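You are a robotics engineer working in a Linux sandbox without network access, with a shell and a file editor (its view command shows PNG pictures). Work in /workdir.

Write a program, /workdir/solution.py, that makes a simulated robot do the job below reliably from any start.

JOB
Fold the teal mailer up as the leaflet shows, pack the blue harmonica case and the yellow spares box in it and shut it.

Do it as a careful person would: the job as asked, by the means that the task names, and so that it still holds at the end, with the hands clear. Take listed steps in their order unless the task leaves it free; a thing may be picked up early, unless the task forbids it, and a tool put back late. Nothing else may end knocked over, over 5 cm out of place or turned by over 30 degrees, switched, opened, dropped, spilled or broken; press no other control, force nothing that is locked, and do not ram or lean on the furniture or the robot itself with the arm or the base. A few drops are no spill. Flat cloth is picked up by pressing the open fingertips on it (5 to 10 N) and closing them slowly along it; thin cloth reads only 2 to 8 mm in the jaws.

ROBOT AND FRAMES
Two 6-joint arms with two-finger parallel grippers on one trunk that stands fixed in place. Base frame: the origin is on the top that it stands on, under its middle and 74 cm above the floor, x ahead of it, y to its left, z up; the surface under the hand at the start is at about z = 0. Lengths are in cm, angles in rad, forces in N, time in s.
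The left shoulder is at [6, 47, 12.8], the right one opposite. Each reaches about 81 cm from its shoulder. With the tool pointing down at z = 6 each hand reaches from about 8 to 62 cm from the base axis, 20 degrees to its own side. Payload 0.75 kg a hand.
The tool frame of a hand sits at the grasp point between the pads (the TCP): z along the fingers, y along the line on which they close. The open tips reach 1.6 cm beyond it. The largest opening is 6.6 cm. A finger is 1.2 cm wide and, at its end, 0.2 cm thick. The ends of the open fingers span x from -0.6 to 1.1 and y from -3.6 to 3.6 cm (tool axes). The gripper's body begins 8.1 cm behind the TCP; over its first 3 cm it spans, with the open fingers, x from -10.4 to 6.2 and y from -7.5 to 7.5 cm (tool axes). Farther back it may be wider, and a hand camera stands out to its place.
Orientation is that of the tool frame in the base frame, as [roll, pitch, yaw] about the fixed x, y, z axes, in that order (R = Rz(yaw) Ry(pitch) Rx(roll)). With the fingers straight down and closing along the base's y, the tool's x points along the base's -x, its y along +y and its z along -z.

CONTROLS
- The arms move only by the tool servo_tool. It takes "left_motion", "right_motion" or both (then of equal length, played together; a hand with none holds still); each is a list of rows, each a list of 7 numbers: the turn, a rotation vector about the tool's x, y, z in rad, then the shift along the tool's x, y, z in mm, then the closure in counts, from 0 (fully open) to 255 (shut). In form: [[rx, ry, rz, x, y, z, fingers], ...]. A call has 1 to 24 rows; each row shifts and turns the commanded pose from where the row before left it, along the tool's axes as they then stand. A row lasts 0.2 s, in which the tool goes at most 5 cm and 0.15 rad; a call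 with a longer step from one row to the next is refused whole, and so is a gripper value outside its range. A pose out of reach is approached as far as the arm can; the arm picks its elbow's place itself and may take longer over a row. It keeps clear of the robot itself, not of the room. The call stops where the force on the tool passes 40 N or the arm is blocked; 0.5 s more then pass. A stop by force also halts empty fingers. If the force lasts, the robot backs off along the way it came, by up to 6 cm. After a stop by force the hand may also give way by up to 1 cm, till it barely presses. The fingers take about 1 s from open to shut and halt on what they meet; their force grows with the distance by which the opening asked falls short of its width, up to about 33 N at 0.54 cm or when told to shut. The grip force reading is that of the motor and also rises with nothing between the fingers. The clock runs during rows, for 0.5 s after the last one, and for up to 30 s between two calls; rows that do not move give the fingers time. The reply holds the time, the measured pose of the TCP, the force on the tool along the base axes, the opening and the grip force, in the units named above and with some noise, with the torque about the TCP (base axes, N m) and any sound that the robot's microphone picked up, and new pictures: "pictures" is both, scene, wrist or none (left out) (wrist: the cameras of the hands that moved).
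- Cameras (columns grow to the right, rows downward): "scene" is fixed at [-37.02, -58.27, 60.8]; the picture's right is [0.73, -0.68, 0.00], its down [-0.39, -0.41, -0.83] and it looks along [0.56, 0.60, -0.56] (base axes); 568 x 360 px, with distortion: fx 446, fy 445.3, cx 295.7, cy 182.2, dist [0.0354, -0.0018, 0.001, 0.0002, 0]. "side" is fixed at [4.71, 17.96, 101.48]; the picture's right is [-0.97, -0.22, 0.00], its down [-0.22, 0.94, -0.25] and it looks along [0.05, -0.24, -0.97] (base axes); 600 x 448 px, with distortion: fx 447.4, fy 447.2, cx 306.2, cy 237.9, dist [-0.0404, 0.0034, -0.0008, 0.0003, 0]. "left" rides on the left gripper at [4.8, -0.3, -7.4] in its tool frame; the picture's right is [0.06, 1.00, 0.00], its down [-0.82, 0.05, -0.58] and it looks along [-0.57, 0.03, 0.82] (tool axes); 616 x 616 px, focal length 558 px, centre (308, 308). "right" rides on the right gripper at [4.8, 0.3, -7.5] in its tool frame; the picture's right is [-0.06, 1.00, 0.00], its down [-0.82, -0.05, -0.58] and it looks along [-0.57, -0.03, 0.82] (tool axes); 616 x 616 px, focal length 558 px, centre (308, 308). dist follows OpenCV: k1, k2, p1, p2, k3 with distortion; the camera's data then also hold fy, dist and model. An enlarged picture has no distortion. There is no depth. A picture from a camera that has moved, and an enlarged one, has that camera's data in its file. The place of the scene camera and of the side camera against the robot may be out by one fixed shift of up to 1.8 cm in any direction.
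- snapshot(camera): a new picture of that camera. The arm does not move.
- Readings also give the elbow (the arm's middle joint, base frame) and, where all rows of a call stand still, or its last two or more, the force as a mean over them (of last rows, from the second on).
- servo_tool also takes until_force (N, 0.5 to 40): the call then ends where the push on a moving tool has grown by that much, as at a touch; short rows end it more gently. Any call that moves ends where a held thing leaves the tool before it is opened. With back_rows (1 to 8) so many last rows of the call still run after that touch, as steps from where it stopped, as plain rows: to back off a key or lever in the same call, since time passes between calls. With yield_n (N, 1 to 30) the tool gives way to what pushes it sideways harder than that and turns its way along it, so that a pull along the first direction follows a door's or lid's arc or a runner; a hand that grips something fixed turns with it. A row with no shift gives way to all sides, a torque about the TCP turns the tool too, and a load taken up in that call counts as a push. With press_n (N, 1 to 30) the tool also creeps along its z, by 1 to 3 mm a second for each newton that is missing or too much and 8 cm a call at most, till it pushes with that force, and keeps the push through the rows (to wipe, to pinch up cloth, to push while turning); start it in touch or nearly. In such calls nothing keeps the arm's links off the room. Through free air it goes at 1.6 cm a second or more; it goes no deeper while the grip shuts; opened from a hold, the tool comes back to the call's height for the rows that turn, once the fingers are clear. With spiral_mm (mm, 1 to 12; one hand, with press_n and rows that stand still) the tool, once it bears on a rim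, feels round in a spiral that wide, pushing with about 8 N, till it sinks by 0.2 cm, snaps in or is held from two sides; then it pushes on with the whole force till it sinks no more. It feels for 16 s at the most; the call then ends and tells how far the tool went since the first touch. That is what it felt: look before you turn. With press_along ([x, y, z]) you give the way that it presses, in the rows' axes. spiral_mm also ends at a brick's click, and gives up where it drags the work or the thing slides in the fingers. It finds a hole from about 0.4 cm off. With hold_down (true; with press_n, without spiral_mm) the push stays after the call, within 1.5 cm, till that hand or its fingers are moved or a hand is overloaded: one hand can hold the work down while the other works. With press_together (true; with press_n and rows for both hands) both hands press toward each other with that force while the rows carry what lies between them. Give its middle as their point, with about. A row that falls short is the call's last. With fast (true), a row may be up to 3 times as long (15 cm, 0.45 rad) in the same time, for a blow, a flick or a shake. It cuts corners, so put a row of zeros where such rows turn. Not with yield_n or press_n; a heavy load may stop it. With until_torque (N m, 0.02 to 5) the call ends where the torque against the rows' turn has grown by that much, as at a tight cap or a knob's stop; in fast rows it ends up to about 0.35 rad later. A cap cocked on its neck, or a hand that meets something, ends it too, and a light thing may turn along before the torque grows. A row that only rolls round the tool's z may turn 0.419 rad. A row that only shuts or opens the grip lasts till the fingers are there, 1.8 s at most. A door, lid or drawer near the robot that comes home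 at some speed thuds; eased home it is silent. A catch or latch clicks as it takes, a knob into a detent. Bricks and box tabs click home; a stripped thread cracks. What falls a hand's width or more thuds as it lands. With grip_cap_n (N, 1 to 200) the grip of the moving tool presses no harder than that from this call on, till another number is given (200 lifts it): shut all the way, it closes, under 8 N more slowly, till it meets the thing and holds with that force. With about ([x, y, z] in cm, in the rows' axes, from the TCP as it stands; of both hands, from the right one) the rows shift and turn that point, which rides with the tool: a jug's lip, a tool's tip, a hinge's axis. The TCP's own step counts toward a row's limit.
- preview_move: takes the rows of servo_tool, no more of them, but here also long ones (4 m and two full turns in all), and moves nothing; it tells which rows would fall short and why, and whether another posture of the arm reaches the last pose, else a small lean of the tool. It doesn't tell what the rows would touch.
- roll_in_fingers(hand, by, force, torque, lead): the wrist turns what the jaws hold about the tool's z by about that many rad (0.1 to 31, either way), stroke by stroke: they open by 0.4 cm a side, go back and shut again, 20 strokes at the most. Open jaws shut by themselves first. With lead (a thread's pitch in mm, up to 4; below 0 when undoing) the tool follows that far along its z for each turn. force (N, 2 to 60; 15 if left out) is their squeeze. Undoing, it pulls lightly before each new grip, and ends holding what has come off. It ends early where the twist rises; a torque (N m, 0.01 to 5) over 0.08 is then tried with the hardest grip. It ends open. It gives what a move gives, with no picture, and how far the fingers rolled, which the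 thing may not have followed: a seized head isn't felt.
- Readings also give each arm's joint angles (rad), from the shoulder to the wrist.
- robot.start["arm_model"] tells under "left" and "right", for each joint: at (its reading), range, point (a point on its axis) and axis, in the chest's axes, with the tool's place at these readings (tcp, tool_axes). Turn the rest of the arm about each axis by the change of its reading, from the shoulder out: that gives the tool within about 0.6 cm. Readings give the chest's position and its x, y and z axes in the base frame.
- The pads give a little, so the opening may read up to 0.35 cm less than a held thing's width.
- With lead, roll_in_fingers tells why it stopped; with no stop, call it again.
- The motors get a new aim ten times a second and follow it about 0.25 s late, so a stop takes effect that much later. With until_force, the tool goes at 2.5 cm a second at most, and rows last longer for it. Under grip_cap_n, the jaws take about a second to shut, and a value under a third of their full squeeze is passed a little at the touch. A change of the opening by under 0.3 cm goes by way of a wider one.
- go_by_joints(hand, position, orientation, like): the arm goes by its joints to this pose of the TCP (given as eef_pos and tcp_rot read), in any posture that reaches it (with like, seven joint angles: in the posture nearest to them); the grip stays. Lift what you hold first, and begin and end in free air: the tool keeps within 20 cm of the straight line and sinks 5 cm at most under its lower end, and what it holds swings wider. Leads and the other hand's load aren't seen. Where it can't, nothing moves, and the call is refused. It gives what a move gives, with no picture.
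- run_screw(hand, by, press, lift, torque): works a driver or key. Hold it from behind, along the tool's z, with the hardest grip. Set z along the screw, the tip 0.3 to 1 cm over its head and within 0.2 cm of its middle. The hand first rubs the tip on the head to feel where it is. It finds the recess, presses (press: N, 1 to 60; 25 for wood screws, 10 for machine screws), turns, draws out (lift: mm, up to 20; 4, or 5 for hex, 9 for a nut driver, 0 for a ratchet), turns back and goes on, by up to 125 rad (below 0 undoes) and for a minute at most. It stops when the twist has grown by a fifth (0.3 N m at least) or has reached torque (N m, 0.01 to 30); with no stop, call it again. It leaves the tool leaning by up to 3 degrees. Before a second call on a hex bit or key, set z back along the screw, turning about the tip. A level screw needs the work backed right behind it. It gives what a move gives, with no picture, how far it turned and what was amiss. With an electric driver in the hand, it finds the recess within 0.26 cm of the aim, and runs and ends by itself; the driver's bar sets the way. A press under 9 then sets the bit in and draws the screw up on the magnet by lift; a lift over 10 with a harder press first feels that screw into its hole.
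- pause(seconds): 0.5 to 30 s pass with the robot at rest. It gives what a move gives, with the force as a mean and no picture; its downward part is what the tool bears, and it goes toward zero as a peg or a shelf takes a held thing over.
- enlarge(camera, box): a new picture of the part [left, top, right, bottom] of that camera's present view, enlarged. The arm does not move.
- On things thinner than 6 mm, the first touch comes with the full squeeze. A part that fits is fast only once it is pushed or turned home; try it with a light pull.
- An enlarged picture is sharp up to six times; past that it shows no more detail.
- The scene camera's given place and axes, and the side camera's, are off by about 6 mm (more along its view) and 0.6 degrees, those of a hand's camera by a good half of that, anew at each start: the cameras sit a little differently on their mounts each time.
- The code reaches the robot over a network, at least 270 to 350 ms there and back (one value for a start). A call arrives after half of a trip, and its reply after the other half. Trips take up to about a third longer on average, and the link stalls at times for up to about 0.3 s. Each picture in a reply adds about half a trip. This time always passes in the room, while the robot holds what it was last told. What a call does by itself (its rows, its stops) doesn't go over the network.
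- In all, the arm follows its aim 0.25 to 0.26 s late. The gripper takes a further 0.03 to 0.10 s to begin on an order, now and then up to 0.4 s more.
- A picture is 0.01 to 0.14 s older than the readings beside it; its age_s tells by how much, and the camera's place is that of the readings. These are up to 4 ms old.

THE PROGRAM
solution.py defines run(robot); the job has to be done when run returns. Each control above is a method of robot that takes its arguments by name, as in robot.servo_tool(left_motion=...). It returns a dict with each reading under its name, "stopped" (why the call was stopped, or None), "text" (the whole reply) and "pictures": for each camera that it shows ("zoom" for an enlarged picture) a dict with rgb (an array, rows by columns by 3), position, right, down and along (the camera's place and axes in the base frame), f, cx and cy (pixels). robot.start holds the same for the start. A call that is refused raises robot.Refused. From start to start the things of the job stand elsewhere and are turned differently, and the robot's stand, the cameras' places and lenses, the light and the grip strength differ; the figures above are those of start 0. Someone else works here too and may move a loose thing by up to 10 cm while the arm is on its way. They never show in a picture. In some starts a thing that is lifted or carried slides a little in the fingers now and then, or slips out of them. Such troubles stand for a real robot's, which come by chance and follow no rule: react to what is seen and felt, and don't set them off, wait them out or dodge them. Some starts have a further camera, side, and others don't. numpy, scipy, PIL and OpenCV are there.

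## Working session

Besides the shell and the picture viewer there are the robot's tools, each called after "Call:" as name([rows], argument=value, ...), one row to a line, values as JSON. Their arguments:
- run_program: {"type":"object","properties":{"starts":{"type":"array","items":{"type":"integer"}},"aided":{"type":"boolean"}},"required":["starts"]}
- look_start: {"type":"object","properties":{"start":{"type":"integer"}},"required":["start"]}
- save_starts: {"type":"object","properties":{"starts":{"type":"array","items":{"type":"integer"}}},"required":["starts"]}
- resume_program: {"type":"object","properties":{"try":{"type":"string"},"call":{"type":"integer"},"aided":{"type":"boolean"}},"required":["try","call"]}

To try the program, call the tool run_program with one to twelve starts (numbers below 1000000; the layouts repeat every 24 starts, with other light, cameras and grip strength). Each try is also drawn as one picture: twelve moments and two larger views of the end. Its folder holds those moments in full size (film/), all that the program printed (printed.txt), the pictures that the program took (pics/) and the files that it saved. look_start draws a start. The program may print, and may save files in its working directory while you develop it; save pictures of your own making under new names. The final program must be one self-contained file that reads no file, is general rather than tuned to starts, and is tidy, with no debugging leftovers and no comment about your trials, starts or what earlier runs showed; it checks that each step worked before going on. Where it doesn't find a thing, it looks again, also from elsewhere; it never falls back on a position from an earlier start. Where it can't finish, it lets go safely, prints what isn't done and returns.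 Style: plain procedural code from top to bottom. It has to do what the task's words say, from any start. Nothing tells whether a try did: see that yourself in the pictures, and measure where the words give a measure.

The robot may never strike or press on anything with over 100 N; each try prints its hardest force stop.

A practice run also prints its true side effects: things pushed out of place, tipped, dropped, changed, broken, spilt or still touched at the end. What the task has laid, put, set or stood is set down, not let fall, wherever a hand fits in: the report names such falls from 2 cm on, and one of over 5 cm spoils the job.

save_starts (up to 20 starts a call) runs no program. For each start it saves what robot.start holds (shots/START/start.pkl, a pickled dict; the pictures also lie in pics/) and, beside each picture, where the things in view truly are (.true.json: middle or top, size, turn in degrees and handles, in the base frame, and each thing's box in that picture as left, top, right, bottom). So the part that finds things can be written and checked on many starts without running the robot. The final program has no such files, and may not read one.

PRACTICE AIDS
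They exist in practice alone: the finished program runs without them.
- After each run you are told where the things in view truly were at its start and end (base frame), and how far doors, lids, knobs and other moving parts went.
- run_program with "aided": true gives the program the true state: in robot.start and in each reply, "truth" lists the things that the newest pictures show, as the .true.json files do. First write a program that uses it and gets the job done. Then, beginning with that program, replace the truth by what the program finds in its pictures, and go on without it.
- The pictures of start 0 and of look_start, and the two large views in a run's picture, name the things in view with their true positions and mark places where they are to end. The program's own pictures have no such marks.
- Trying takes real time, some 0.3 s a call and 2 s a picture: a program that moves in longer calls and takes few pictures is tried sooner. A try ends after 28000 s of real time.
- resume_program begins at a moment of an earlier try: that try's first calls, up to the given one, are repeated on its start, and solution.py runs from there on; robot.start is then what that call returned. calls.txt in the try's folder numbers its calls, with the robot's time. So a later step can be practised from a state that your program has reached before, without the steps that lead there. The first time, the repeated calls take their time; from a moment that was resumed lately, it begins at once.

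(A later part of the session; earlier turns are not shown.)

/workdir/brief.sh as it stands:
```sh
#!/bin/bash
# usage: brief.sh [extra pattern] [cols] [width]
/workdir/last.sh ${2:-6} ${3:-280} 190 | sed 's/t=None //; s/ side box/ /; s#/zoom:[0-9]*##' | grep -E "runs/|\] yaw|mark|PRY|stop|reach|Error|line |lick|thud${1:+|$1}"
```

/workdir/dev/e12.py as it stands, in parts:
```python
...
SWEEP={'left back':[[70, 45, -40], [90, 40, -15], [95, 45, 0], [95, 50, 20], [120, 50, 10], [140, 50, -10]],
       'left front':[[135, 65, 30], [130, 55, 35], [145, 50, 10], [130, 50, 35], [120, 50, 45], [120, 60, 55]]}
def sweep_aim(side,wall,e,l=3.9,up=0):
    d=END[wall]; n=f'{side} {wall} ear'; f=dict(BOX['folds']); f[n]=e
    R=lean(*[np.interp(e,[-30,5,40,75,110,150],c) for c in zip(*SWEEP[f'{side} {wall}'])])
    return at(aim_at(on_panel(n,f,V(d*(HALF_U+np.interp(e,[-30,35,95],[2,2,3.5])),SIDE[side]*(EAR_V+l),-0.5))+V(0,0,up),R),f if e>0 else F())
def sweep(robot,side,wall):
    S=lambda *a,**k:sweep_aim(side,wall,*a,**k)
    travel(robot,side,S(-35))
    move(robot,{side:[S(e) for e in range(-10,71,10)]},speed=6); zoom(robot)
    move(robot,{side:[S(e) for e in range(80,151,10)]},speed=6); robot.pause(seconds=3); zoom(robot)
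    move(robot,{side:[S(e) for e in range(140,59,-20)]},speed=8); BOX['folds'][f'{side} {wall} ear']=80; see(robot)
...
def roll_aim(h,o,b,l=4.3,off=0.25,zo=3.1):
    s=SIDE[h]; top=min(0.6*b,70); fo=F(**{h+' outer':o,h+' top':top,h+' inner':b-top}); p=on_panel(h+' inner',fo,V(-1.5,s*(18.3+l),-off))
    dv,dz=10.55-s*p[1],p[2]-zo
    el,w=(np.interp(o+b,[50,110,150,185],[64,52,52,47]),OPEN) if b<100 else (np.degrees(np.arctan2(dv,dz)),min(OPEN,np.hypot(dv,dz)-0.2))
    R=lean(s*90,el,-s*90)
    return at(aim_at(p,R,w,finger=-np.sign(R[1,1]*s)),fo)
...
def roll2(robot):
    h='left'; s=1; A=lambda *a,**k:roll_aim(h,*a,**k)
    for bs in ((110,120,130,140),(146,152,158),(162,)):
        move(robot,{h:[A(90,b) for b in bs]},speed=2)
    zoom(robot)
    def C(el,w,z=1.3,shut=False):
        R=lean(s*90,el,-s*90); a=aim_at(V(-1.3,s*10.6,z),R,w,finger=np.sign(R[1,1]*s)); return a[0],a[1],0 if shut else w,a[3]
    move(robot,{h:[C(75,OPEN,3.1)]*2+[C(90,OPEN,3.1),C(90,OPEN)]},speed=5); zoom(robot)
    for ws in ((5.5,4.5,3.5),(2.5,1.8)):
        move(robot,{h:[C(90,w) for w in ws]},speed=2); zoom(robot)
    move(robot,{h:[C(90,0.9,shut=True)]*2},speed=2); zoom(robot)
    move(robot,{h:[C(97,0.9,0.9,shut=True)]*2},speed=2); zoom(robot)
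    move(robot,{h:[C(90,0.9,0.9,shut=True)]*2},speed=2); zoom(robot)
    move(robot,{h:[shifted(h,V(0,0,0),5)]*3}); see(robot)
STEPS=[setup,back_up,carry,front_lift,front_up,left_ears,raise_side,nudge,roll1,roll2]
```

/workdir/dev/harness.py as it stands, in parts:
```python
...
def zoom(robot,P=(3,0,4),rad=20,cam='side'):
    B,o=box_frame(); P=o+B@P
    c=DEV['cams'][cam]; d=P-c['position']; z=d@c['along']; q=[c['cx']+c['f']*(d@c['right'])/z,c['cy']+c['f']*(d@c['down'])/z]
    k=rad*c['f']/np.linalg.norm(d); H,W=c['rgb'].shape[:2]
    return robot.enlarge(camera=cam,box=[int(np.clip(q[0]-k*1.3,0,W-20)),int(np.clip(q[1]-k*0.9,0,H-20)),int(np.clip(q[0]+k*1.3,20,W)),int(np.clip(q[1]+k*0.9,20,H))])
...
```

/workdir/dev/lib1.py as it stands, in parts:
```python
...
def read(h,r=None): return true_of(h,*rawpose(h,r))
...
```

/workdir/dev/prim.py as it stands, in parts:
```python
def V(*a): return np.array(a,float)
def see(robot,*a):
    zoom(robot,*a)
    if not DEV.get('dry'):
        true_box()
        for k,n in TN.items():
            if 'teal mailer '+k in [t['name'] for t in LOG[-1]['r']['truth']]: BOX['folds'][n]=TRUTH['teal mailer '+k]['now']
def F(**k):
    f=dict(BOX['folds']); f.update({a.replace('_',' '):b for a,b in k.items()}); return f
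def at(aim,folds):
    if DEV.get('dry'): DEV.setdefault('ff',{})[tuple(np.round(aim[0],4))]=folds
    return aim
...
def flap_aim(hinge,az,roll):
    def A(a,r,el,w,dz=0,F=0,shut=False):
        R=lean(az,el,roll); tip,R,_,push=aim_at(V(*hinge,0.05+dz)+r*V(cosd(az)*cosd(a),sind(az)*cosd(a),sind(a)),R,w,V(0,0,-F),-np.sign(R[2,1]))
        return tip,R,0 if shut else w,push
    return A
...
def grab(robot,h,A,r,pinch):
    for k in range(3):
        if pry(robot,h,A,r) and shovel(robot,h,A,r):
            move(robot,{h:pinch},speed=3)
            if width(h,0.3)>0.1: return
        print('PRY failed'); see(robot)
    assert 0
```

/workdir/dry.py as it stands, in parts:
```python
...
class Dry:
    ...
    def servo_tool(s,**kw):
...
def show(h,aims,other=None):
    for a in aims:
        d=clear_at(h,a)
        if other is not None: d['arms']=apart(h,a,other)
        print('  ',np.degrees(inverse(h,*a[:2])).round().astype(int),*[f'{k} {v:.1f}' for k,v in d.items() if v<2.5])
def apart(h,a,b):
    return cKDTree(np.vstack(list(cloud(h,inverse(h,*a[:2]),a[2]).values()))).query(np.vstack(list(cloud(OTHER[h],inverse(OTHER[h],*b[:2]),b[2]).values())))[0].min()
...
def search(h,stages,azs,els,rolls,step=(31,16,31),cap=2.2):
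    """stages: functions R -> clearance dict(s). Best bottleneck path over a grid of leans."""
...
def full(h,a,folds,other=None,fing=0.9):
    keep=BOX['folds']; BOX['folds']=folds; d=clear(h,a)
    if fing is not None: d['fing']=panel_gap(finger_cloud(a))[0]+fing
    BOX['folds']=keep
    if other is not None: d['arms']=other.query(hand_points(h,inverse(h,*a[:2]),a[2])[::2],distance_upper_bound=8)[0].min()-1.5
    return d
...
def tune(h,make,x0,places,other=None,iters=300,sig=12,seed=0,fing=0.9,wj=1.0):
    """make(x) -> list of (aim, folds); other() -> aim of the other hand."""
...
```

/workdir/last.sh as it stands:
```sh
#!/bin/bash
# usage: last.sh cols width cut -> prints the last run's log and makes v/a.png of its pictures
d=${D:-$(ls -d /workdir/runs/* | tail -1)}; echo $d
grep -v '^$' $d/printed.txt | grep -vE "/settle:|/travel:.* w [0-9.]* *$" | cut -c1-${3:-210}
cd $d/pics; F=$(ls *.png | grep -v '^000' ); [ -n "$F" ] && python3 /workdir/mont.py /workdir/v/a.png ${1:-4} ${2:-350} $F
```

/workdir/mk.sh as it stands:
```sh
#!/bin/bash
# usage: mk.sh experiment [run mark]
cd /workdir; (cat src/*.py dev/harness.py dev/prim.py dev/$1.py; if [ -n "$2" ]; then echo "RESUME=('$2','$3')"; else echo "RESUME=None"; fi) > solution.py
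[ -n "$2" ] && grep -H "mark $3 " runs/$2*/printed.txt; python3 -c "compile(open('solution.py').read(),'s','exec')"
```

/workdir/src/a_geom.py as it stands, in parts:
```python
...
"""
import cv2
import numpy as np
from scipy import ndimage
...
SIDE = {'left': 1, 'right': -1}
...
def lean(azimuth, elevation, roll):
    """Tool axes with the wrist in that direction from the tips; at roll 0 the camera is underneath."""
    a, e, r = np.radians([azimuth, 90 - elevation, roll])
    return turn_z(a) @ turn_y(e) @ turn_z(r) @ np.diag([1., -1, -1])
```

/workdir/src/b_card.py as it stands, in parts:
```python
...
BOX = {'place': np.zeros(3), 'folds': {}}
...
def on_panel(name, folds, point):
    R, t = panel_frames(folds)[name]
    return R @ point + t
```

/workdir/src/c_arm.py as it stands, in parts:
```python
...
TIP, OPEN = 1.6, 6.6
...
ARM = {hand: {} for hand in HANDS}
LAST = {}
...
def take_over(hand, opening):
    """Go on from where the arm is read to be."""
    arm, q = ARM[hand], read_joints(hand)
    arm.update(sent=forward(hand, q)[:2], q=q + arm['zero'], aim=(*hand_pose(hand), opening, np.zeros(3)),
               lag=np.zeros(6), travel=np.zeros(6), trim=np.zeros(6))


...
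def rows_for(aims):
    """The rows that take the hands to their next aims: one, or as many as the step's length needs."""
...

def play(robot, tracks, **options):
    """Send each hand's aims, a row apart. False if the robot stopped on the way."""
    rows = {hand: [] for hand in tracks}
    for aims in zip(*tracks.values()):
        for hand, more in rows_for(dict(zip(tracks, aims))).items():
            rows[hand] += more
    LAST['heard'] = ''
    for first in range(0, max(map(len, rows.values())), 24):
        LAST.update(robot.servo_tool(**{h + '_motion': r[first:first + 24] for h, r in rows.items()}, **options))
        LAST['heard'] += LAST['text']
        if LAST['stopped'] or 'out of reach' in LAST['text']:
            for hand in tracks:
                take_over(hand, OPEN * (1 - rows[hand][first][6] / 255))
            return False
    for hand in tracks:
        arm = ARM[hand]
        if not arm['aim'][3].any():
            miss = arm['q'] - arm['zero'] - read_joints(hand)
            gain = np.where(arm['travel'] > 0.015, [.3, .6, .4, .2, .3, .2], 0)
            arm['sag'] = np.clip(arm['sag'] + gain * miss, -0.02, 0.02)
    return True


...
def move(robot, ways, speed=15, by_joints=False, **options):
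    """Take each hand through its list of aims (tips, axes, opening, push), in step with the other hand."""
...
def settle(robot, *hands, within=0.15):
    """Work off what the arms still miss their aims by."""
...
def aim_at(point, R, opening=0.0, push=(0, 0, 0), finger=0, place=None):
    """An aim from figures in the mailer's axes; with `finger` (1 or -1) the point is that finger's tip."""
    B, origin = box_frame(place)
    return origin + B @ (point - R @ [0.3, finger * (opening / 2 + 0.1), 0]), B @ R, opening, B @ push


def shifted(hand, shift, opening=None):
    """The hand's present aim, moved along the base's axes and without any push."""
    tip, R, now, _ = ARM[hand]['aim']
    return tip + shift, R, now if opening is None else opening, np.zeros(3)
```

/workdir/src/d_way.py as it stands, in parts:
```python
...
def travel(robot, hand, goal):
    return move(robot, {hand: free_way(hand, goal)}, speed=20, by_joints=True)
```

```bash
cd /workdir && ls runs | tail -5; ls runs/036_start9 runs/036_start9/film runs/036_start9/pics; ./brief.sh; cat old/an1.py | head -120; cat old/an2.py | head -80
```

```text
032_start9
033_start9
034_start9
035_start9
036_start9
runs/036_start9:
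calls.txt
film
film.png
log.pkl
pics
printed.txt
solution.py

runs/036_start9/film:
00_255s.png
01_255s.png
02_270s.png
03_270s.png
04_270s.png
05_270s.png
06_286s.png
07_286s.png
08_286s.png
09_286s.png
10_290s.png
11_290s.png

runs/036_start9/pics:
164_zoom.json
164_zoom.png
169_zoom.json
169_zoom.png
171_zoom.json
171_zoom.png
173_zoom.json
173_zoom.png
175_zoom.json
175_zoom.png
177_zoom.json
177_zoom.png
180_zoom.json
180_zoom.png
182_zoom.json
182_zoom.png
184_zoom.json
184_zoom.png
/workdir/runs/036_start9
129 t=270.0 roll2:615 | l -1.3 8.5 3.9 e 2 -1 0 F 2 -5 2 w 4.20 stopped in row 5 (left hand): the held thing left the tool; the commanded pose is now the measured one
130 t=271.2 roll2:615 | l -1.2 8.8 3.5 e 3 -4 1 F 5 -16 2 w 3.84 stopped in row 2 (left hand): the held thing left the tool; the commanded pose is now the measured one
131 t=272.9 roll2:615 | l -1.2 9.4 3.3 e 3 1 -1 F 6 -16 4 w 3.11 stopped in row 2 (left hand): the held thing left the tool; the commanded pose is now the measured one
132 roll2 [23.6, -18.0, 0.2] yaw0 BW=86 FW=90 LBE=90 LFE=90 LIW=62 LOW=89 LWT=98 RBE=-14 RFE=-23
134 roll2 [23.7, -18.1, 0.2] yaw-1 BW=86 FW=90 LBE=89 LFE=90 LIW=48 LOW=88 LWT=81 RBE=-14 RFE=-23
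135 t=278.7 roll2:621 | l -1.0 8.8 1.8 e 3 0 5 F -8 25 -1 w 3.75 stopped in row 6 (left hand): the held thing left the tool; the commanded pose is now the measured one
136 roll2 [23.8, -18.2, 0.2] yaw-1 BW=86 FW=89 LBE=89 LFE=90 LIW=58 LOW=89 LWT=97 RBE=-14 RFE=-23
138 roll2 [23.8, -18.2, 0.2] yaw-1 BW=86 FW=90 LBE=89 LFE=90 LIW=81 LOW=89 LWT=86 RBE=-14 RFE=-23
140 roll2 [23.7, -18.2, 0.2] yaw-1 BW=86 FW=90 LBE=90 LFE=90 LIW=110 LOW=90 LWT=70 RBE=-14 RFE=-23
142 roll2 [23.8, -18.2, 0.2] yaw-1 BW=86 FW=90 LBE=90 LFE=90 LIW=101 LOW=90 LWT=79 RBE=-14 RFE=-23
144 roll2 [23.8, -18.3, 0.2] yaw-1 BW=86 FW=90 LBE=90 LFE=90 LIW=101 LOW=90 LWT=80 RBE=-14 RFE=-23
146 see [23.8, -18.3, 0.2] yaw-1 BW=86 FW=90 LBE=90 LFE=90 LIW=100 LOW=90 LWT=80 RBE=-14 RFE=-23
=== mark roll2 at call 146
exec(open('dev/lib0.py').read());exec(open('dev/kin.py').read());exec(open('dev/box.py').read())
from scipy.ndimage import map_coordinates
from scipy.optimize import least_squares
from mont import mont
np.set_printoptions(precision=2,suppress=True,linewidth=200)
OUT=flat_outline(0.3)
def fitcam(cam,c,B,draw=None):
    rgb=cv2.GaussianBlur(cam['rgb'].astype(np.float32),(0,0),1.0)
    teal=(rgb[...,1]-rgb[...,0]); ratio=teal/(rgb[...,1]+rgb[...,0]+8); lum=rgb.sum(2)
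    fing=cv2.dilate(cv2.erode(((lum<170)&(np.abs(ratio)<0.1)).astype(np.uint8),np.ones((9,9))),np.ones((21,21)))
    P=c+np.c_[OUT[:,:2],np.full(len(OUT),T)]@B.T; N=np.c_[OUT[:,2:4],np.zeros(len(OUT))]@B.T
    def mk(x):
        R=rotv(x[3:]); k=dict(cam); tip=cam['position']+10*cam['along']
        k['position']=tip+R@(cam['position']-tip)+x[:3]
        for a in ('right','down','along'): k[a]=R@cam[a]
        return k
    x=np.zeros(6)
    for rad in (60,40,25,15,8,5,5):
        k=mk(x); q=proj(k,P); t=proj(k,P+0.05*np.cross(N,[0,0,1]))-q; t/=np.linalg.norm(t,axis=1)[:,None]; n=np.c_[t[:,1],-t[:,0]]
        n*=np.sign(((proj(k,P+0.05*N)-q)*n).sum(1))[:,None]
        ok=((P-k['position'])@k['along']>2)&(q>3).all(1)&(q<612).all(1)&((OUT[:,4]==0)|(rad<10))
        s=np.arange(-rad-3,rad+3.1,0.5); Q=q[:,None]+s[None,:,None]*n[:,None]-0.5
        samp=lambda im,o=1:map_coordinates(im,[Q[...,1],Q[...,0]],order=o,mode='nearest')
        a=np.maximum(samp(teal),0); r=samp(ratio); f=samp(fing,0)
        g=(a[:,4:-8]-a[:,8:-4])*(r[:,:-12]>0.15)*(r[:,12:]<0.2)*(f[:,6:-6]==0)
        i=g.argmax(1); ok&=g.max(1)>5; m=q+s[6:-6][i][:,None]*n
        sig=max(rad/6,0.7)
        fun=lambda x:np.r_[((proj(mk(x),P[ok])-m[ok])*n[ok]).sum(1)/sig,x[:3]/1.,x[3:]/0.1]
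        sol=least_squares(fun,x,loss='cauchy'); x=sol.x
    sd=np.sqrt(np.diag(np.linalg.inv(sol.jac.T@sol.jac)))
    if draw is not None:
        im=cam['rgb'].copy()
        for a,o in zip(proj(mk(x),P),ok): cv2.circle(im,tuple(np.clip(a,-99,999).astype(int)),2,(255,0,0) if o else (0,0,255),-1)
        for a in proj(cam,P): cv2.circle(im,tuple(np.clip(a,-99,999).astype(int)),1,(255,255,255),-1)
        draw.append(im)
    return mk(x),x,sd,ok.sum(),np.median(np.abs(sol.fun))*sig
if __name__=='__main__':
  L=pickle.load(open('runs/005_start9/log.pkl','rb'))
  c=np.array([12.3,-14.1,0]);B=rz(-2.9); D=[]
  for e in L:
    if e['tag']=='calpic':
        r=e['r']; h=list(r['pictures'])[0]; q=joints(r,h); p,R=read(h,r); p2,R2=fk(h,q)
        k,x,sd,n,res=fitcam(r['pictures'][h],c,B,D)
        print(e['n'],h[0],q,'fk',(p2-p),round(np.degrees(Rot.from_matrix(R.T@R2).magnitude()),2),round(np.abs(ik(h,p,R)-q).max(),3),'| d',x[:3],'rot(tool)',np.degrees(R.T@x[3:]),n,round(res,2),round(sd[:3].max(),2))
  mont(D,'v/a.png',6,300)
from an1 import *
L=pickle.load(open('runs/005_start9/log.pkl','rb'))
c=np.array([12.3,-14.1,0]);B=rz(-2.9)
for hh in HANDS:
    D=[]
    for e in L:
        if e['tag']=='calpic' and hh in e['r']['pictures']:
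            r=e['r']; h=hh; q=joints(r,h); cam=r['pictures'][h]
            k,x,sd,n,res=fitcam(cam,c,B)
            p,R=fk(h,q); C0=np.c_[cam['right'],cam['down'],cam['along']]
            D.append((q,k['position'],np.c_[k['right'],k['down'],k['along']],R.T@(cam['position']-p),R.T@C0))
    mp=np.mean([d[3] for d in D],0); mR=Rot.from_matrix([d[4] for d in D]).mean().as_matrix()
    print(hh,mp.round(3),np.std([d[3] for d in D],0),Rot.from_matrix(mR).as_rotvec().round(4).tolist())
    def fun(x,raw=False):
        out=[]
        for q,P,C,_,_ in D:
            p,R,pts,ax,_=fk(h,q,True)
            tq=np.array([np.cross(p-13*R[:,2]-pts[j],[0,0,-1])@ax[j] for j in range(6)])/30
            p,R=fk(h,q+x[:6]+x[12:18]*tq)
            out.append(np.r_[p+R@(mp+x[6:9])-P,np.degrees(Rot.from_matrix((R@rotv(x[9:12])@mR).T@C).as_rotvec())])
        if raw: return np.array(out)
        return np.r_[(np.array(out)/[.1,.1,.1,.2,.2,.2]).ravel(),x[:6]/0.05,x[6:9]/0.3,x[9:12]/0.006,x[12:]/sg]
    for sg in (1e-5,0.02):
        s=least_squares(fun,np.zeros(18)); print(np.degrees(s.x[:6]),s.x[6:9],np.degrees(s.x[9:12]),np.degrees(s.x[12:])); print(fun(s.x,True).std(0))
    print(fun(s.x,True))
```

View /workdir/v/a.png

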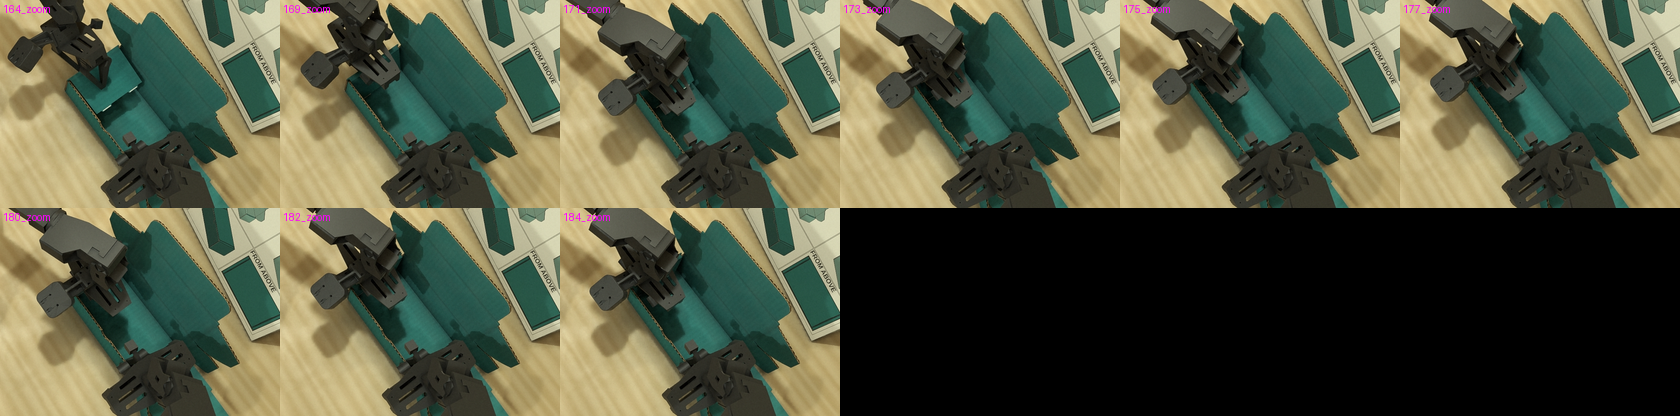

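View /workdir/runs/036_start9/film.png

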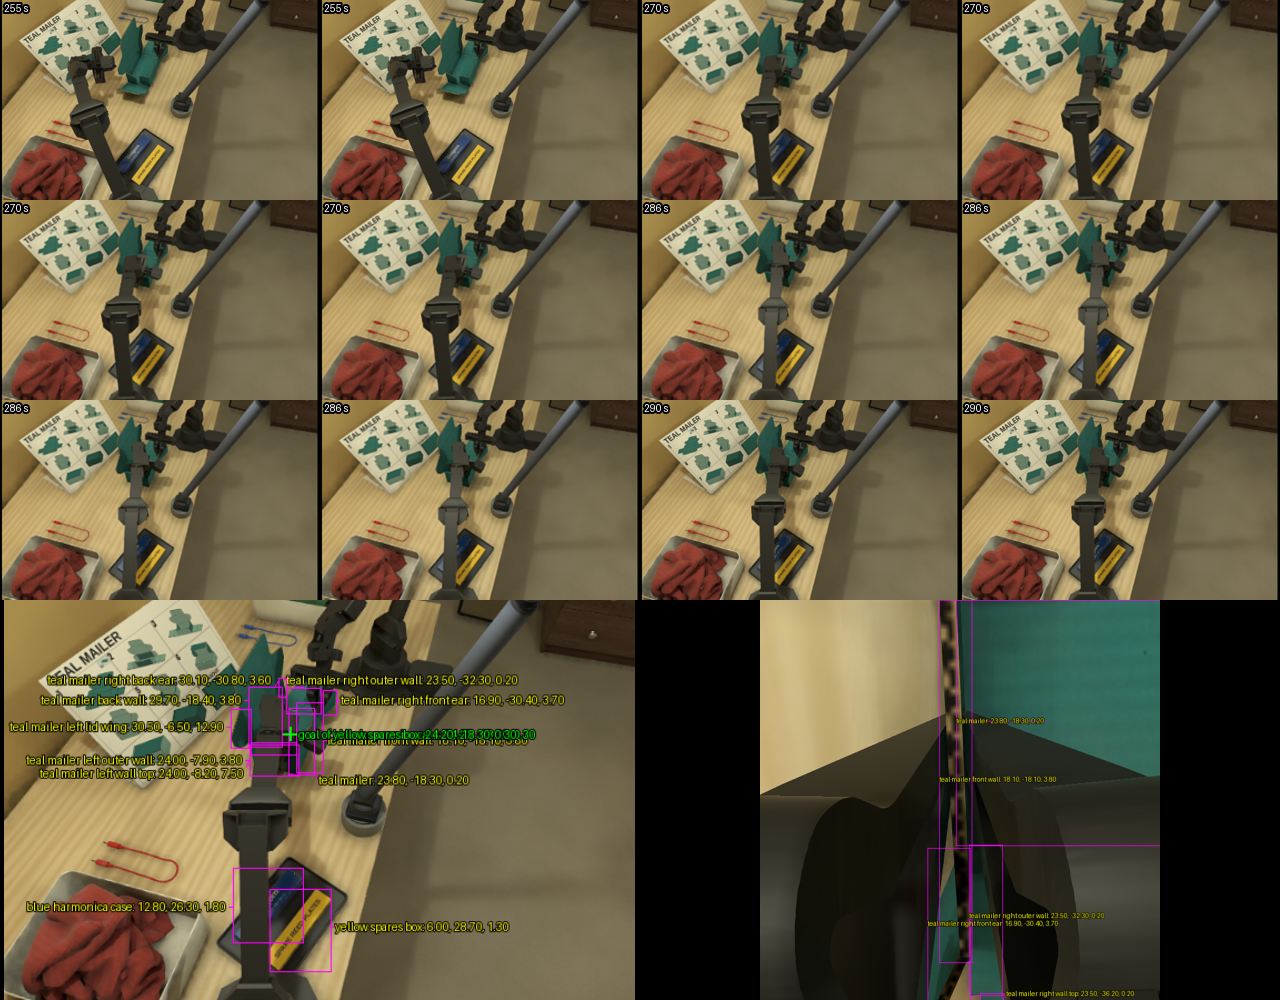

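```bash
cd /workdir && ./mk.sh e12 && cat > /tmp/s.py <<'E'
from dry import *
import time
BOX['folds'].update({'back':86,'front':90,'left back ear':90,'left front ear':90,'left outer':90,'left top':90,'left inner':90,'right back ear':-14,'right front ear':-20})
other=lambda:aim_at(V(-1.3,10.0,3),lean(90,90,-90),0)
places=[(26,-2,-13)]
def mk(wall):
    def make(x):
        SWEEP['right '+wall]=x; out=[]
        for e in (-35,-10,15,40,60,80,100,120,135,150):
            a=sweep_aim('right',wall,e); out.append((a,DEV['ff'][tuple(np.round(a[0],4))]))
        return out
    return make
t=time.time()
for wall in ('back','front'):
    x0=np.array(SWEEP['left '+wall])*[-1,1,-1]
    tune('right',mk(wall),x0,places,other,iters=0)
    tune('right',mk(wall),x0,places,other,iters=700)
    BOX['folds']['right back ear']=85
print(time.time()-t)
BOX['folds']['right front ear']=85
for p in [(26,-2,-13),(27,-2,-20),(24,-2,-25)]:
    BOX['place']=V(*p); print(p); s=-1
    A=flap_aim((-3,s*18.3),s*90,s*90)
    show('right',[A(0,8,80,OPEN),A(50,7.3,80,OPEN),A(0,8.4,48,OPEN),A(48,6,48,OPEN)])
    print(' roll')
    show('right',[roll_aim('right',*a) for a in ((30,20),(60,20),(90,20),(90,60),(90,99),(90,100),(90,130),(90,160))]+[aim_at(V(-1.3,-10,1.3),lean(-90,el,90)) for el in (90,97)])
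    print(' hold'); show('left',[other()])
E
python3 - < /tmp/s.py
```

```text
17.2 [[-70, 45, 40], [-90, 40, 15], [-95, 45, 0], [-95, 50, -20], [-120, 50, -10], [-140, 50, 10]]
   (26, -2, -13) 1.2card 1.3fing 1.2fing 1.2card 0.7card 0.5card 0.2q5 1.1card 0.8card 0.9card
   q [  30   12  129   71   44 -163] [ 55   0 139  77   9 -69] [ 73  10 124 -62  31  86]
9.3 [[-60, 45, 45], [-70, 40, 20], [-85, 40, 10], [-90, 55, -10], [-135, 55, 0], [-150, 50, 20]]
   (26, -2, -13) 1.0lim 1.4fing 1.4fing 1.8fing 1.1card 0.4card 0.9card 1.6card 1.2card 1.2card
   q [  28   16  123   63   51 -170] [ 55   0 135  41  14 -44] [ 75  13 119 -58  40  82]
4.6 [[-135, 65, -30], [-130, 55, -35], [-145, 50, -10], [-130, 50, -35], [-120, 50, -45], [-120, 60, -55]]
   (26, -2, -13) 1.4fing 1.0fing 1.5fing 2.0fing 1.7fing 1.6fing 1.5fing 0.9fing 0.7card 1.0card
   q [ 87   3 130 -35  37 112] [ 79   1 138 -72  26 140] [ 75   6 124 -32  26 110]
2.0 [[-135, 50, -45], [-145, 45, -25], [-145, 40, -10], [-130, 45, -15], [-125, 50, -50], [-140, 50, -40]]
   (26, -2, -13) 1.8fing 1.3fing 2.1fing 2.4fing 2.1fing 1.7fing 1.4fing 1.1fing 1.1fing 0.9fing
   q [ 95   4 137 -66  39 162] [ 81   2 140 -85  29 138] [ 84  10 124 -60  39 144]
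33.70768642425537
(26, -2, -13)
   [ 60  -8 144   5  35  69]
   [ 62 -11 133   3  48  73]
   [ 43 -22 166  93  22 -31] base -1.0 lim 2.0 elbow -1.1
   [ 52 -25 156  61  19  11] q5 2.3 elbow 0.8
 roll
   [  51  -25  150   21   33 -131] elbow 1.9
   [  55  -22  142   22   32 -128]
   [  59  -12  135   29   23 -131]
   [  61   -6  132   32   19 -133] card 2.2 q5 2.3
   [ 61   1 136  83  11 175] card 2.0 q5 1.0 lim 0.1
   [  61    0  134   53   12 -155] card 2.0 q5 1.2
   [  63    4  124   12   28 -113] card 2.0
   [  64    8  117    4   42 -106] card 2.0
   [  66   17  108    0   56 -101] card 1.7
   [  66   21  101   -1   65 -100] card 1.7
 hold
   [  62   23   94    0   63 -131] card 1.9
(27, -2, -20)
   [ 66  -8 143   1  34  85]
   [ 66 -10 132   1  48  86]
   [ 61 -24 168 135   8 -51] base -1.2 q5 0.4 lim 1.8 elbow -1.3
   [ 64 -25 156  30   8  56] q5 0.4 elbow 0.7
 roll
   [  61  -26  151    8   30 -104] elbow 1.7
   [  63  -22  142    8   28 -103]
   [  64  -12  135   11   20 -105] q5 2.4
   [  65   -5  132   12   16 -106] card 2.2 q5 1.8
   [  65    1  136   85    4 -179] card 2.0 q5 -0.4 lim -0.7
   [  65    1  133   27    7 -120] card 2.0 q5 0.3
   [ 65   5 123   4  27 -98] card 2.0
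   [ 66   9 116   1  42 -95] card 2.0
   [ 66  17 107   0  56 -94] card 1.7
   [ 66  22 100   0  65 -93] card 1.7
 hold
   [  60   25   90    0   65 -140] card 1.9
(24, -2, -25)
   [ 79  -9 144  -4  35 107]
   [ 77 -11 133  -3  48 104]
   [  94  -23  168  -97   19 -150] base -2.1 q5 2.3 lim 1.8 elbow -1.2
   [ 86 -26 156 -57  16 162] base 2.2 q5 1.9 lim 2.3 elbow 0.7
 roll
   [ 81 -27 152 -13  31 -64] elbow 1.6
   [ 78 -24 144 -14  30 -66]
   [ 76 -14 137 -19  21 -64]
   [ 75  -7 134 -21  17 -62] card 2.2 q5 1.9
   [ 75  -1 138 -88   7   5] card 2.0 q5 0.2
   [ 75  -1 135 -43   9 -40] card 2.0 q5 0.6
   [ 73   3 125  -8  27 -76] card 2.0
   [ 73   7 118  -3  41 -81] card 2.0
   [ 71  16 109   0  55 -84] card 1.7
   [ 71  20 102   1  64 -84] card 1.7
 hold
   [  62   24   93    0   64 -143] card 1.9
```

```bash
cd /workdir && cat > /tmp/s.py <<'E'
import json,glob,numpy as np,cv2
im=np.full((900,1300,3),255,np.uint8); S=10
P=lambda x,y:(int(650-y*S),int(700-x*S))
for x in range(-10,70,10): cv2.line(im,P(x,-65),P(x,65),(220,220,220)); cv2.putText(im,str(x),P(x,64),0,0.5,(0,0,0))
for y in range(-60,70,10): cv2.line(im,P(-20,y),P(70,y),(220,220,220)); cv2.putText(im,str(y),P(-15,y),0,0.5,(0,0,0))
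names={}
for n in range(24):
    T={}
    for f in glob.glob(f'shots/{n}/pics/*.true.json'):
        d=json.load(open(f)); d=d if isinstance(d,list) else d.get('things',d.get('truth'))
        for t in d: T[t['name']]=t
    for k,t in T.items():
        if k.startswith('teal mailer '): continue
        names[k]=t
        c=np.array(t['centre'][:2]); a=np.radians(t['yaw']); sx,sy=t['size'][:2]
        R=np.array([[np.cos(a),-np.sin(a)],[np.sin(a),np.cos(a)]])
        pts=[P(*(c+R@[i*sx/2,j*sy/2])) for i,j in ((1,1),(1,-1),(-1,-1),(-1,1))]
        col={'tea':(128,128,0),'blu':(255,0,0),'yel':(0,200,255)}.get(k[:3],(0,0,0) if 'tray' in k else (0,0,255))
        cv2.polylines(im,[np.array(pts)],True,col,1)
for k,t in names.items(): print(k,t)
cv2.imwrite('v/b.png',im)
E
python3 - < /tmp/s.py
```

```text
Traceback (most recent call last):
  File "<stdin>", line 15, in <module>
KeyError: 'yaw'
```

View /workdir/v/b.png

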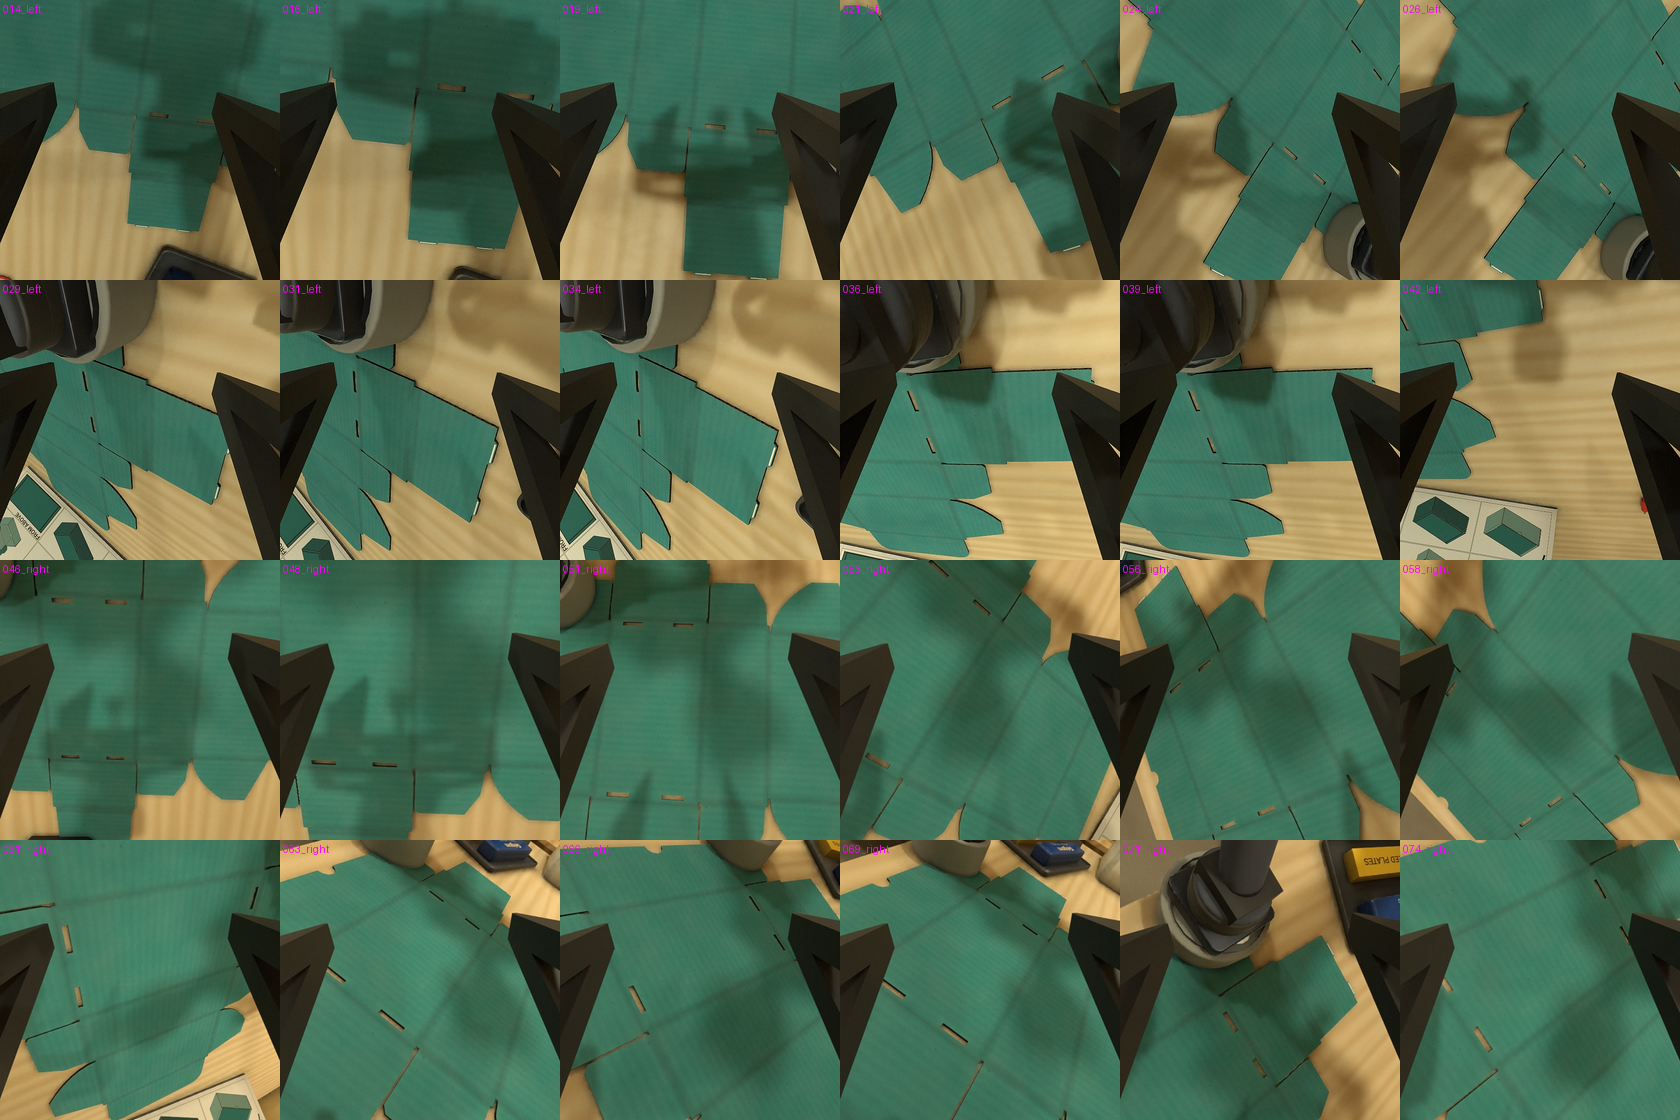

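```bash
cd /workdir && sed -i "s/t\['yaw'\]/t.get('yaw',0)/; s/for k,t in names.items(): print(k,t)/print(list(names))/; s/        names\[k\]=t/        names[k]=t\n        if 'size' not in t or 'centre' not in t: continue/" /tmp/s.py && python3 - < /tmp/s.py
```

```text
['teal mailer', 'blue harmonica case', 'yellow spares box', 'mailer leaflet', 'goods tray', 'red patch lead', 'red plug', 'trackball ball', 'blue patch lead', 'blue plug', 'small white dish', 'red t-shirt', 'green t-shirt', 'white tub']
```

View /workdir/v/b.png

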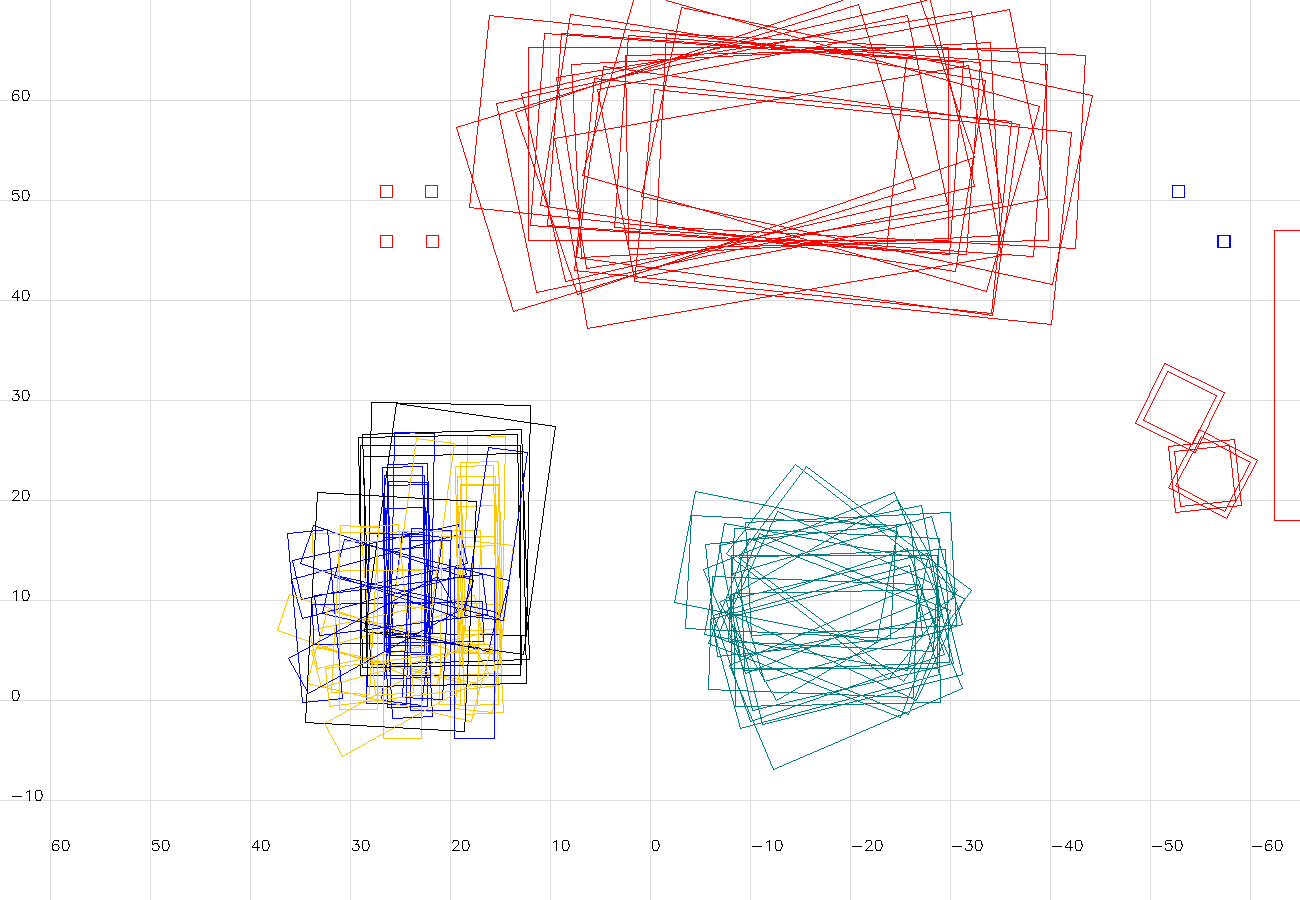

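```bash
cd /workdir && python3 - <<'E'
import re
s=open('src/c_arm.py').read()
old=s[s.index('def play('):s.index('    for hand in tracks:\n        arm = ARM[hand]\n        if not arm')]
new='''def play(robot, tracks, **options):
    """Send each hand's aims, a row apart. False if the robot stopped on the way."""
    rows, source = {hand: [] for hand in tracks}, []
    for k, aims in enumerate(zip(*tracks.values())):
        for hand, more in rows_for(dict(zip(tracks, aims))).items():
            rows[hand] += more
        source += [k] * len(more)
    LAST['heard'] = ''
    for first in range(0, len(source), 24):
        LAST.update(robot.servo_tool(**{h + '_motion': r[first:first + 24] for h, r in rows.items()}, **options))
        LAST['heard'] += LAST['text']
        if LAST['stopped'] or 'out of reach' in LAST['text']:
            row = re.search(r'stopped in row (\\d+)', LAST['text'])
            k = source[min(first + (int(row[1]) if row else 24), len(source)) - 1]
            for hand in tracks:
                take_over(hand, tracks[hand][k][2])
            card_gave_way = 'left the tool' in LAST['text'] and not LAST.get('carrying')
            rest = {hand: track[k + 1:] for hand, track in tracks.items()}
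            return card_gave_way and play(robot, rest, **options)
'''
s=s.replace(old,new); open('src/c_arm.py','w').write(s)
s=open('src/a_geom.py').read().replace('import cv2\n','import re\n\nimport cv2\n'); open('src/a_geom.py','w').write(s)
s=open('dev/e12.py').read()
s=s[:s.index('STEPS=')]+'''
SWEEP['right back']=[[-60, 45, 45], [-70, 40, 20], [-85, 40, 10], [-90, 55, -10], [-135, 55, 0], [-150, 50, 20]]
SWEEP['right front']=[[-135, 50, -45], [-145, 45, -25], [-145, 40, -10], [-130, 45, -15], [-125, 50, -50], [-140, 50, -40]]
def wall_grip(h,w=0,z=3.0): s=SIDE[h]; return aim_at(V(-1.3,s*10.0,z),lean(s*90,90,-s*90),w)
def slide(robot,h,place):
    BOX['place']=V(*place); move(robot,{h:[wall_grip(h)]},speed=8); settle(robot,h)
def to_left(robot):
    move(robot,{'left':[wall_grip('left',3)]+[wall_grip('left')]*4,'right':[shifted('right',V(0,0,0),3.5)]*4+[shifted('right',V(0,-2,7),3.5)]})
    slide(robot,'left',(26,-3,-5)); see(robot)
def right_ears(robot):
    sweep(robot,'right','back'); sweep(robot,'right','front')
def lift_side(robot,h):
    s=SIDE[h]; A=flap_aim((-3,s*18.3),s*90,s*90)
    def W(o,i,w=0,f=0,out=0):
        fo=F(**{h+' outer':o,h+' top':i/2,h+' inner':i/2}); R=lean(s*90,o+i,s*90)
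        return at(aim_at(on_panel(h+' inner',fo,V(-3,s*23.1,-0.25*f))-out*R[:,2],R,w,finger=-f*np.sign(R[2,1])),fo)
    grab(robot,h,A,7.35,[W(0,50,w,1) for w in (3.5,2.5,1.5,0.6)]+[W(0,50)]*3); zoom(robot)
    move(robot,{h:[W(o,50-0.5*o) for o in range(5,71,5)]+[W(70,15)]*5},speed=6); zoom(robot)
    move(robot,{h:[W(60,18),W(50,20),W(45,22)]+[W(45,22,2.5)]*3+[W(45,22,2.5,out=4)]},speed=6); BOX['folds'].update({h+' outer':38,h+' top':20,h+' inner':0}); see(robot)
def right_raise(robot):
    slide(robot,'left',(26.5,-3,4)); see(robot); lift_side(robot,'right')
def roll_aim2(h,o,b,off=0.25):
    s=SIDE[h]; top=min(0.6*b,80); fo=F(**{h+' outer':o,h+' top':top,h+' inner':b-top})
    l=np.interp(b,[30,100,170],[4.6,5.2,6.0]); p=on_panel(h+' inner',fo,V(-1.3,s*(18.3+l),-off))
    R=lean(s*90,np.interp(o+b,[50,130,200],[62,62,90]),-s*90)
    return at(aim_at(p,R,OPEN if b<90 else min(OPEN,10.6-s*p[1]),finger=-np.sign(R[1,1]*s)),fo)
def roll(robot,h):
    s=SIDE[h]; A=lambda *a,**k:roll_aim2(h,*a,**k)
    travel(robot,h,A(30,20,off=1))
    move(robot,{h:[A(o,20) for o in range(40,91,10)]},speed=6); zoom(robot)
    move(robot,{h:[A(90,b) for b in range(30,101,10)]},speed=5); zoom(robot)
    move(robot,{h:[A(90,b) for b in range(110,151,10)]},speed=3); zoom(robot)
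    move(robot,{h:[A(90,b) for b in range(155,176,5)]},speed=2); zoom(robot)
    C=lambda el,z:aim_at(V(-1.3,s*10.05,z),lean(s*90,el,-s*90))
    move(robot,{h:[C(90,1.3)]*3},speed=2); zoom(robot)
    move(robot,{h:[C(97,0.9),C(90,0.9)]},speed=2); zoom(robot)
    move(robot,{h:[shifted(h,V(0,0,0),5)]*3}); BOX['folds'].update({h+' outer':90,h+' top':90,h+' inner':90}); see(robot)
def right_roll(robot):
    slide(robot,'left',(26,-3,-10)); see(robot); roll(robot,'right')
STEPS=[setup,back_up,carry,front_lift,front_up,left_ears,raise_side,nudge,roll1,roll2,to_left,right_ears,right_raise,right_roll]
'''
s=s.replace("move(robot,{h:[shifted(h,V(0,0,0),5)]*3}); see(robot)","move(robot,{h:[shifted(h,V(0,0,0),5)]*3}); BOX['folds'].update({h+' outer':90,h+' top':90,h+' inner':90}); see(robot)")
open('dev/e13.py','w').write(s)
E
./mk.sh e13; python3 dry.py 9 | sed -n '/mark roll2/,$p'
```

```text
=== mark roll2 at call 126
t=225 to_left:640  r -elbow -2.56 @1/7
=== mark to_left at call 129
t=234 sweep/travel:413  r limit 0.09 q6@40/40
t=242 right_ears/sweep:587  r card 0.24 body-right wing@16/16
t=245 right_ears/sweep:588  r card 0.12 rail-right wing@1/12; r q5 0.19 @5/12; r -jump -0.59 @6/12
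t=248 right_ears/sweep:589  r card 0.14 rail-right wing@7/11; r q5 0.19 @5/11; r -jump -0.59 @5/11
t=254 sweep/travel:413  r -elbow -2.56 @25/26
t=258 right_ears/sweep:587  r -elbow -2.56 @8/10
t=261 right_ears/sweep:588  r q5 0.23 @7/11
t=264 right_ears/sweep:589  r -elbow -2.56 @8/8
=== mark right_ears at call 147
t=269 pry/travel:413  r -elbow -2.56 @1/15
t=280 grab/shovel:514  r -elbow -2.60 @8/8
t=284 grab/shovel:515  r -elbow -2.59 @1/14
=== mark right_raise at call 164
t=301 roll/travel:413  r base 1.65 body@26/28; r -elbow -2.66 @28/28
t=306 right_roll/roll:662  r -elbow -2.63 @1/13
t=312 right_roll/roll:664  arms 2.82 rail@3/10
=== mark right_roll at call 182
```

```bash
cd /workdir && cat > /tmp/s.py <<'E'
from dry import *
import time
BOX['folds'].update({'back':86,'front':90,'left back ear':90,'left front ear':90,'left outer':90,'left top':90,'left inner':90,'right back ear':-14,'right front ear':-20})
other=lambda:wall_grip('left')
def mk(wall):
    def make(x):
        SWEEP['right '+wall]=x; out=[]
        for e in (-35,-10,15,35,50,60,70,80,90,100,110,125,140,150):
            a=sweep_aim('right',wall,e); out.append((a,DEV['ff'][tuple(np.round(a[0],4))]))
        return out
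    return make
for hd in eval(sys.argv[1]):
    print('heading',hd)
    tune('right',mk('back'),[[-60, 45, 45], [-70, 40, 20], [-85, 35, 10], [-100, 32, 0], [-120, 35, 0], [-145, 45, 10]],[(26,-3,hd)],other,iters=600)
E
python3 - "(5,12)" < /tmp/s.py > /tmp/o1 & python3 - "(-5,-25)" < /tmp/s.py; wait; cat /tmp/o1
```

```text
heading -5
10.2 [[-75, 50, 50], [-85, 40, 25], [-65, 40, 25], [-90, 30, -20], [-105, 65, 15], [-155, 50, 45]]
   (26, -3, -5) 1.2fing 1.3fing 1.2fing 1.9fing 2.1card 1.5card 1.5card 1.0card 0.8card 0.2card 0.2card 0.2card 1.1card 0.7card
   q [  30   14  122   59   45 -164] [  39    6  143  111   38 -129] [ 73  12 121 -60  36  55]
heading -25
2.3 [[-135, 40, 30], [-130, 40, 25], [-120, 50, 5], [-120, 45, 10], [-135, 50, 15], [-155, 55, 30]]
   (26, -3, -25) 1.0fing 1.3fing 1.4fing 1.0fing 1.3fing 1.4fing 1.6fing 1.7fing 1.8fing 1.7card 1.7card 1.8card 1.6card 1.3card
   q [ 74   6 144 -96  38 109] [ 79   1 140 -82  31 107] [ 77  15 113 -45  53  76]
heading 5
1.7 [[-90, 45, 45], [-85, 35, 15], [-80, 35, 20], [-100, 35, 0], [-110, 35, -15], [-120, 35, -15]]
   (26, -3, 5) 1.0fing 1.4fing 1.3fing 1.8fing 2.1fing 2.3fing 2.3fing 2.4fing 2.5fing 2.7fing 2.4card 2.0card 1.8card 1.5card
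   q [  29   18  120   68   44 -163] [  37    8  139  106   39 -139] [  52    9  137  152   23 -147]
heading 12
2.0 [[-115, 45, 45], [-100, 35, 5], [-95, 35, 10], [-105, 35, 0], [-110, 35, -15], [-120, 35, -15]]
   (26, -3, 12) 1.0card 1.1fing 1.2fing 1.7fing 1.9fing 2.1fing 2.2fing 2.3fing 2.5fing 2.7card 2.4card 2.0card 1.8card 1.5card
   q [  34   15  125   82   29 -160] [  35   11  135   99   41 -136] [  48   11  134  130   26 -133]
```

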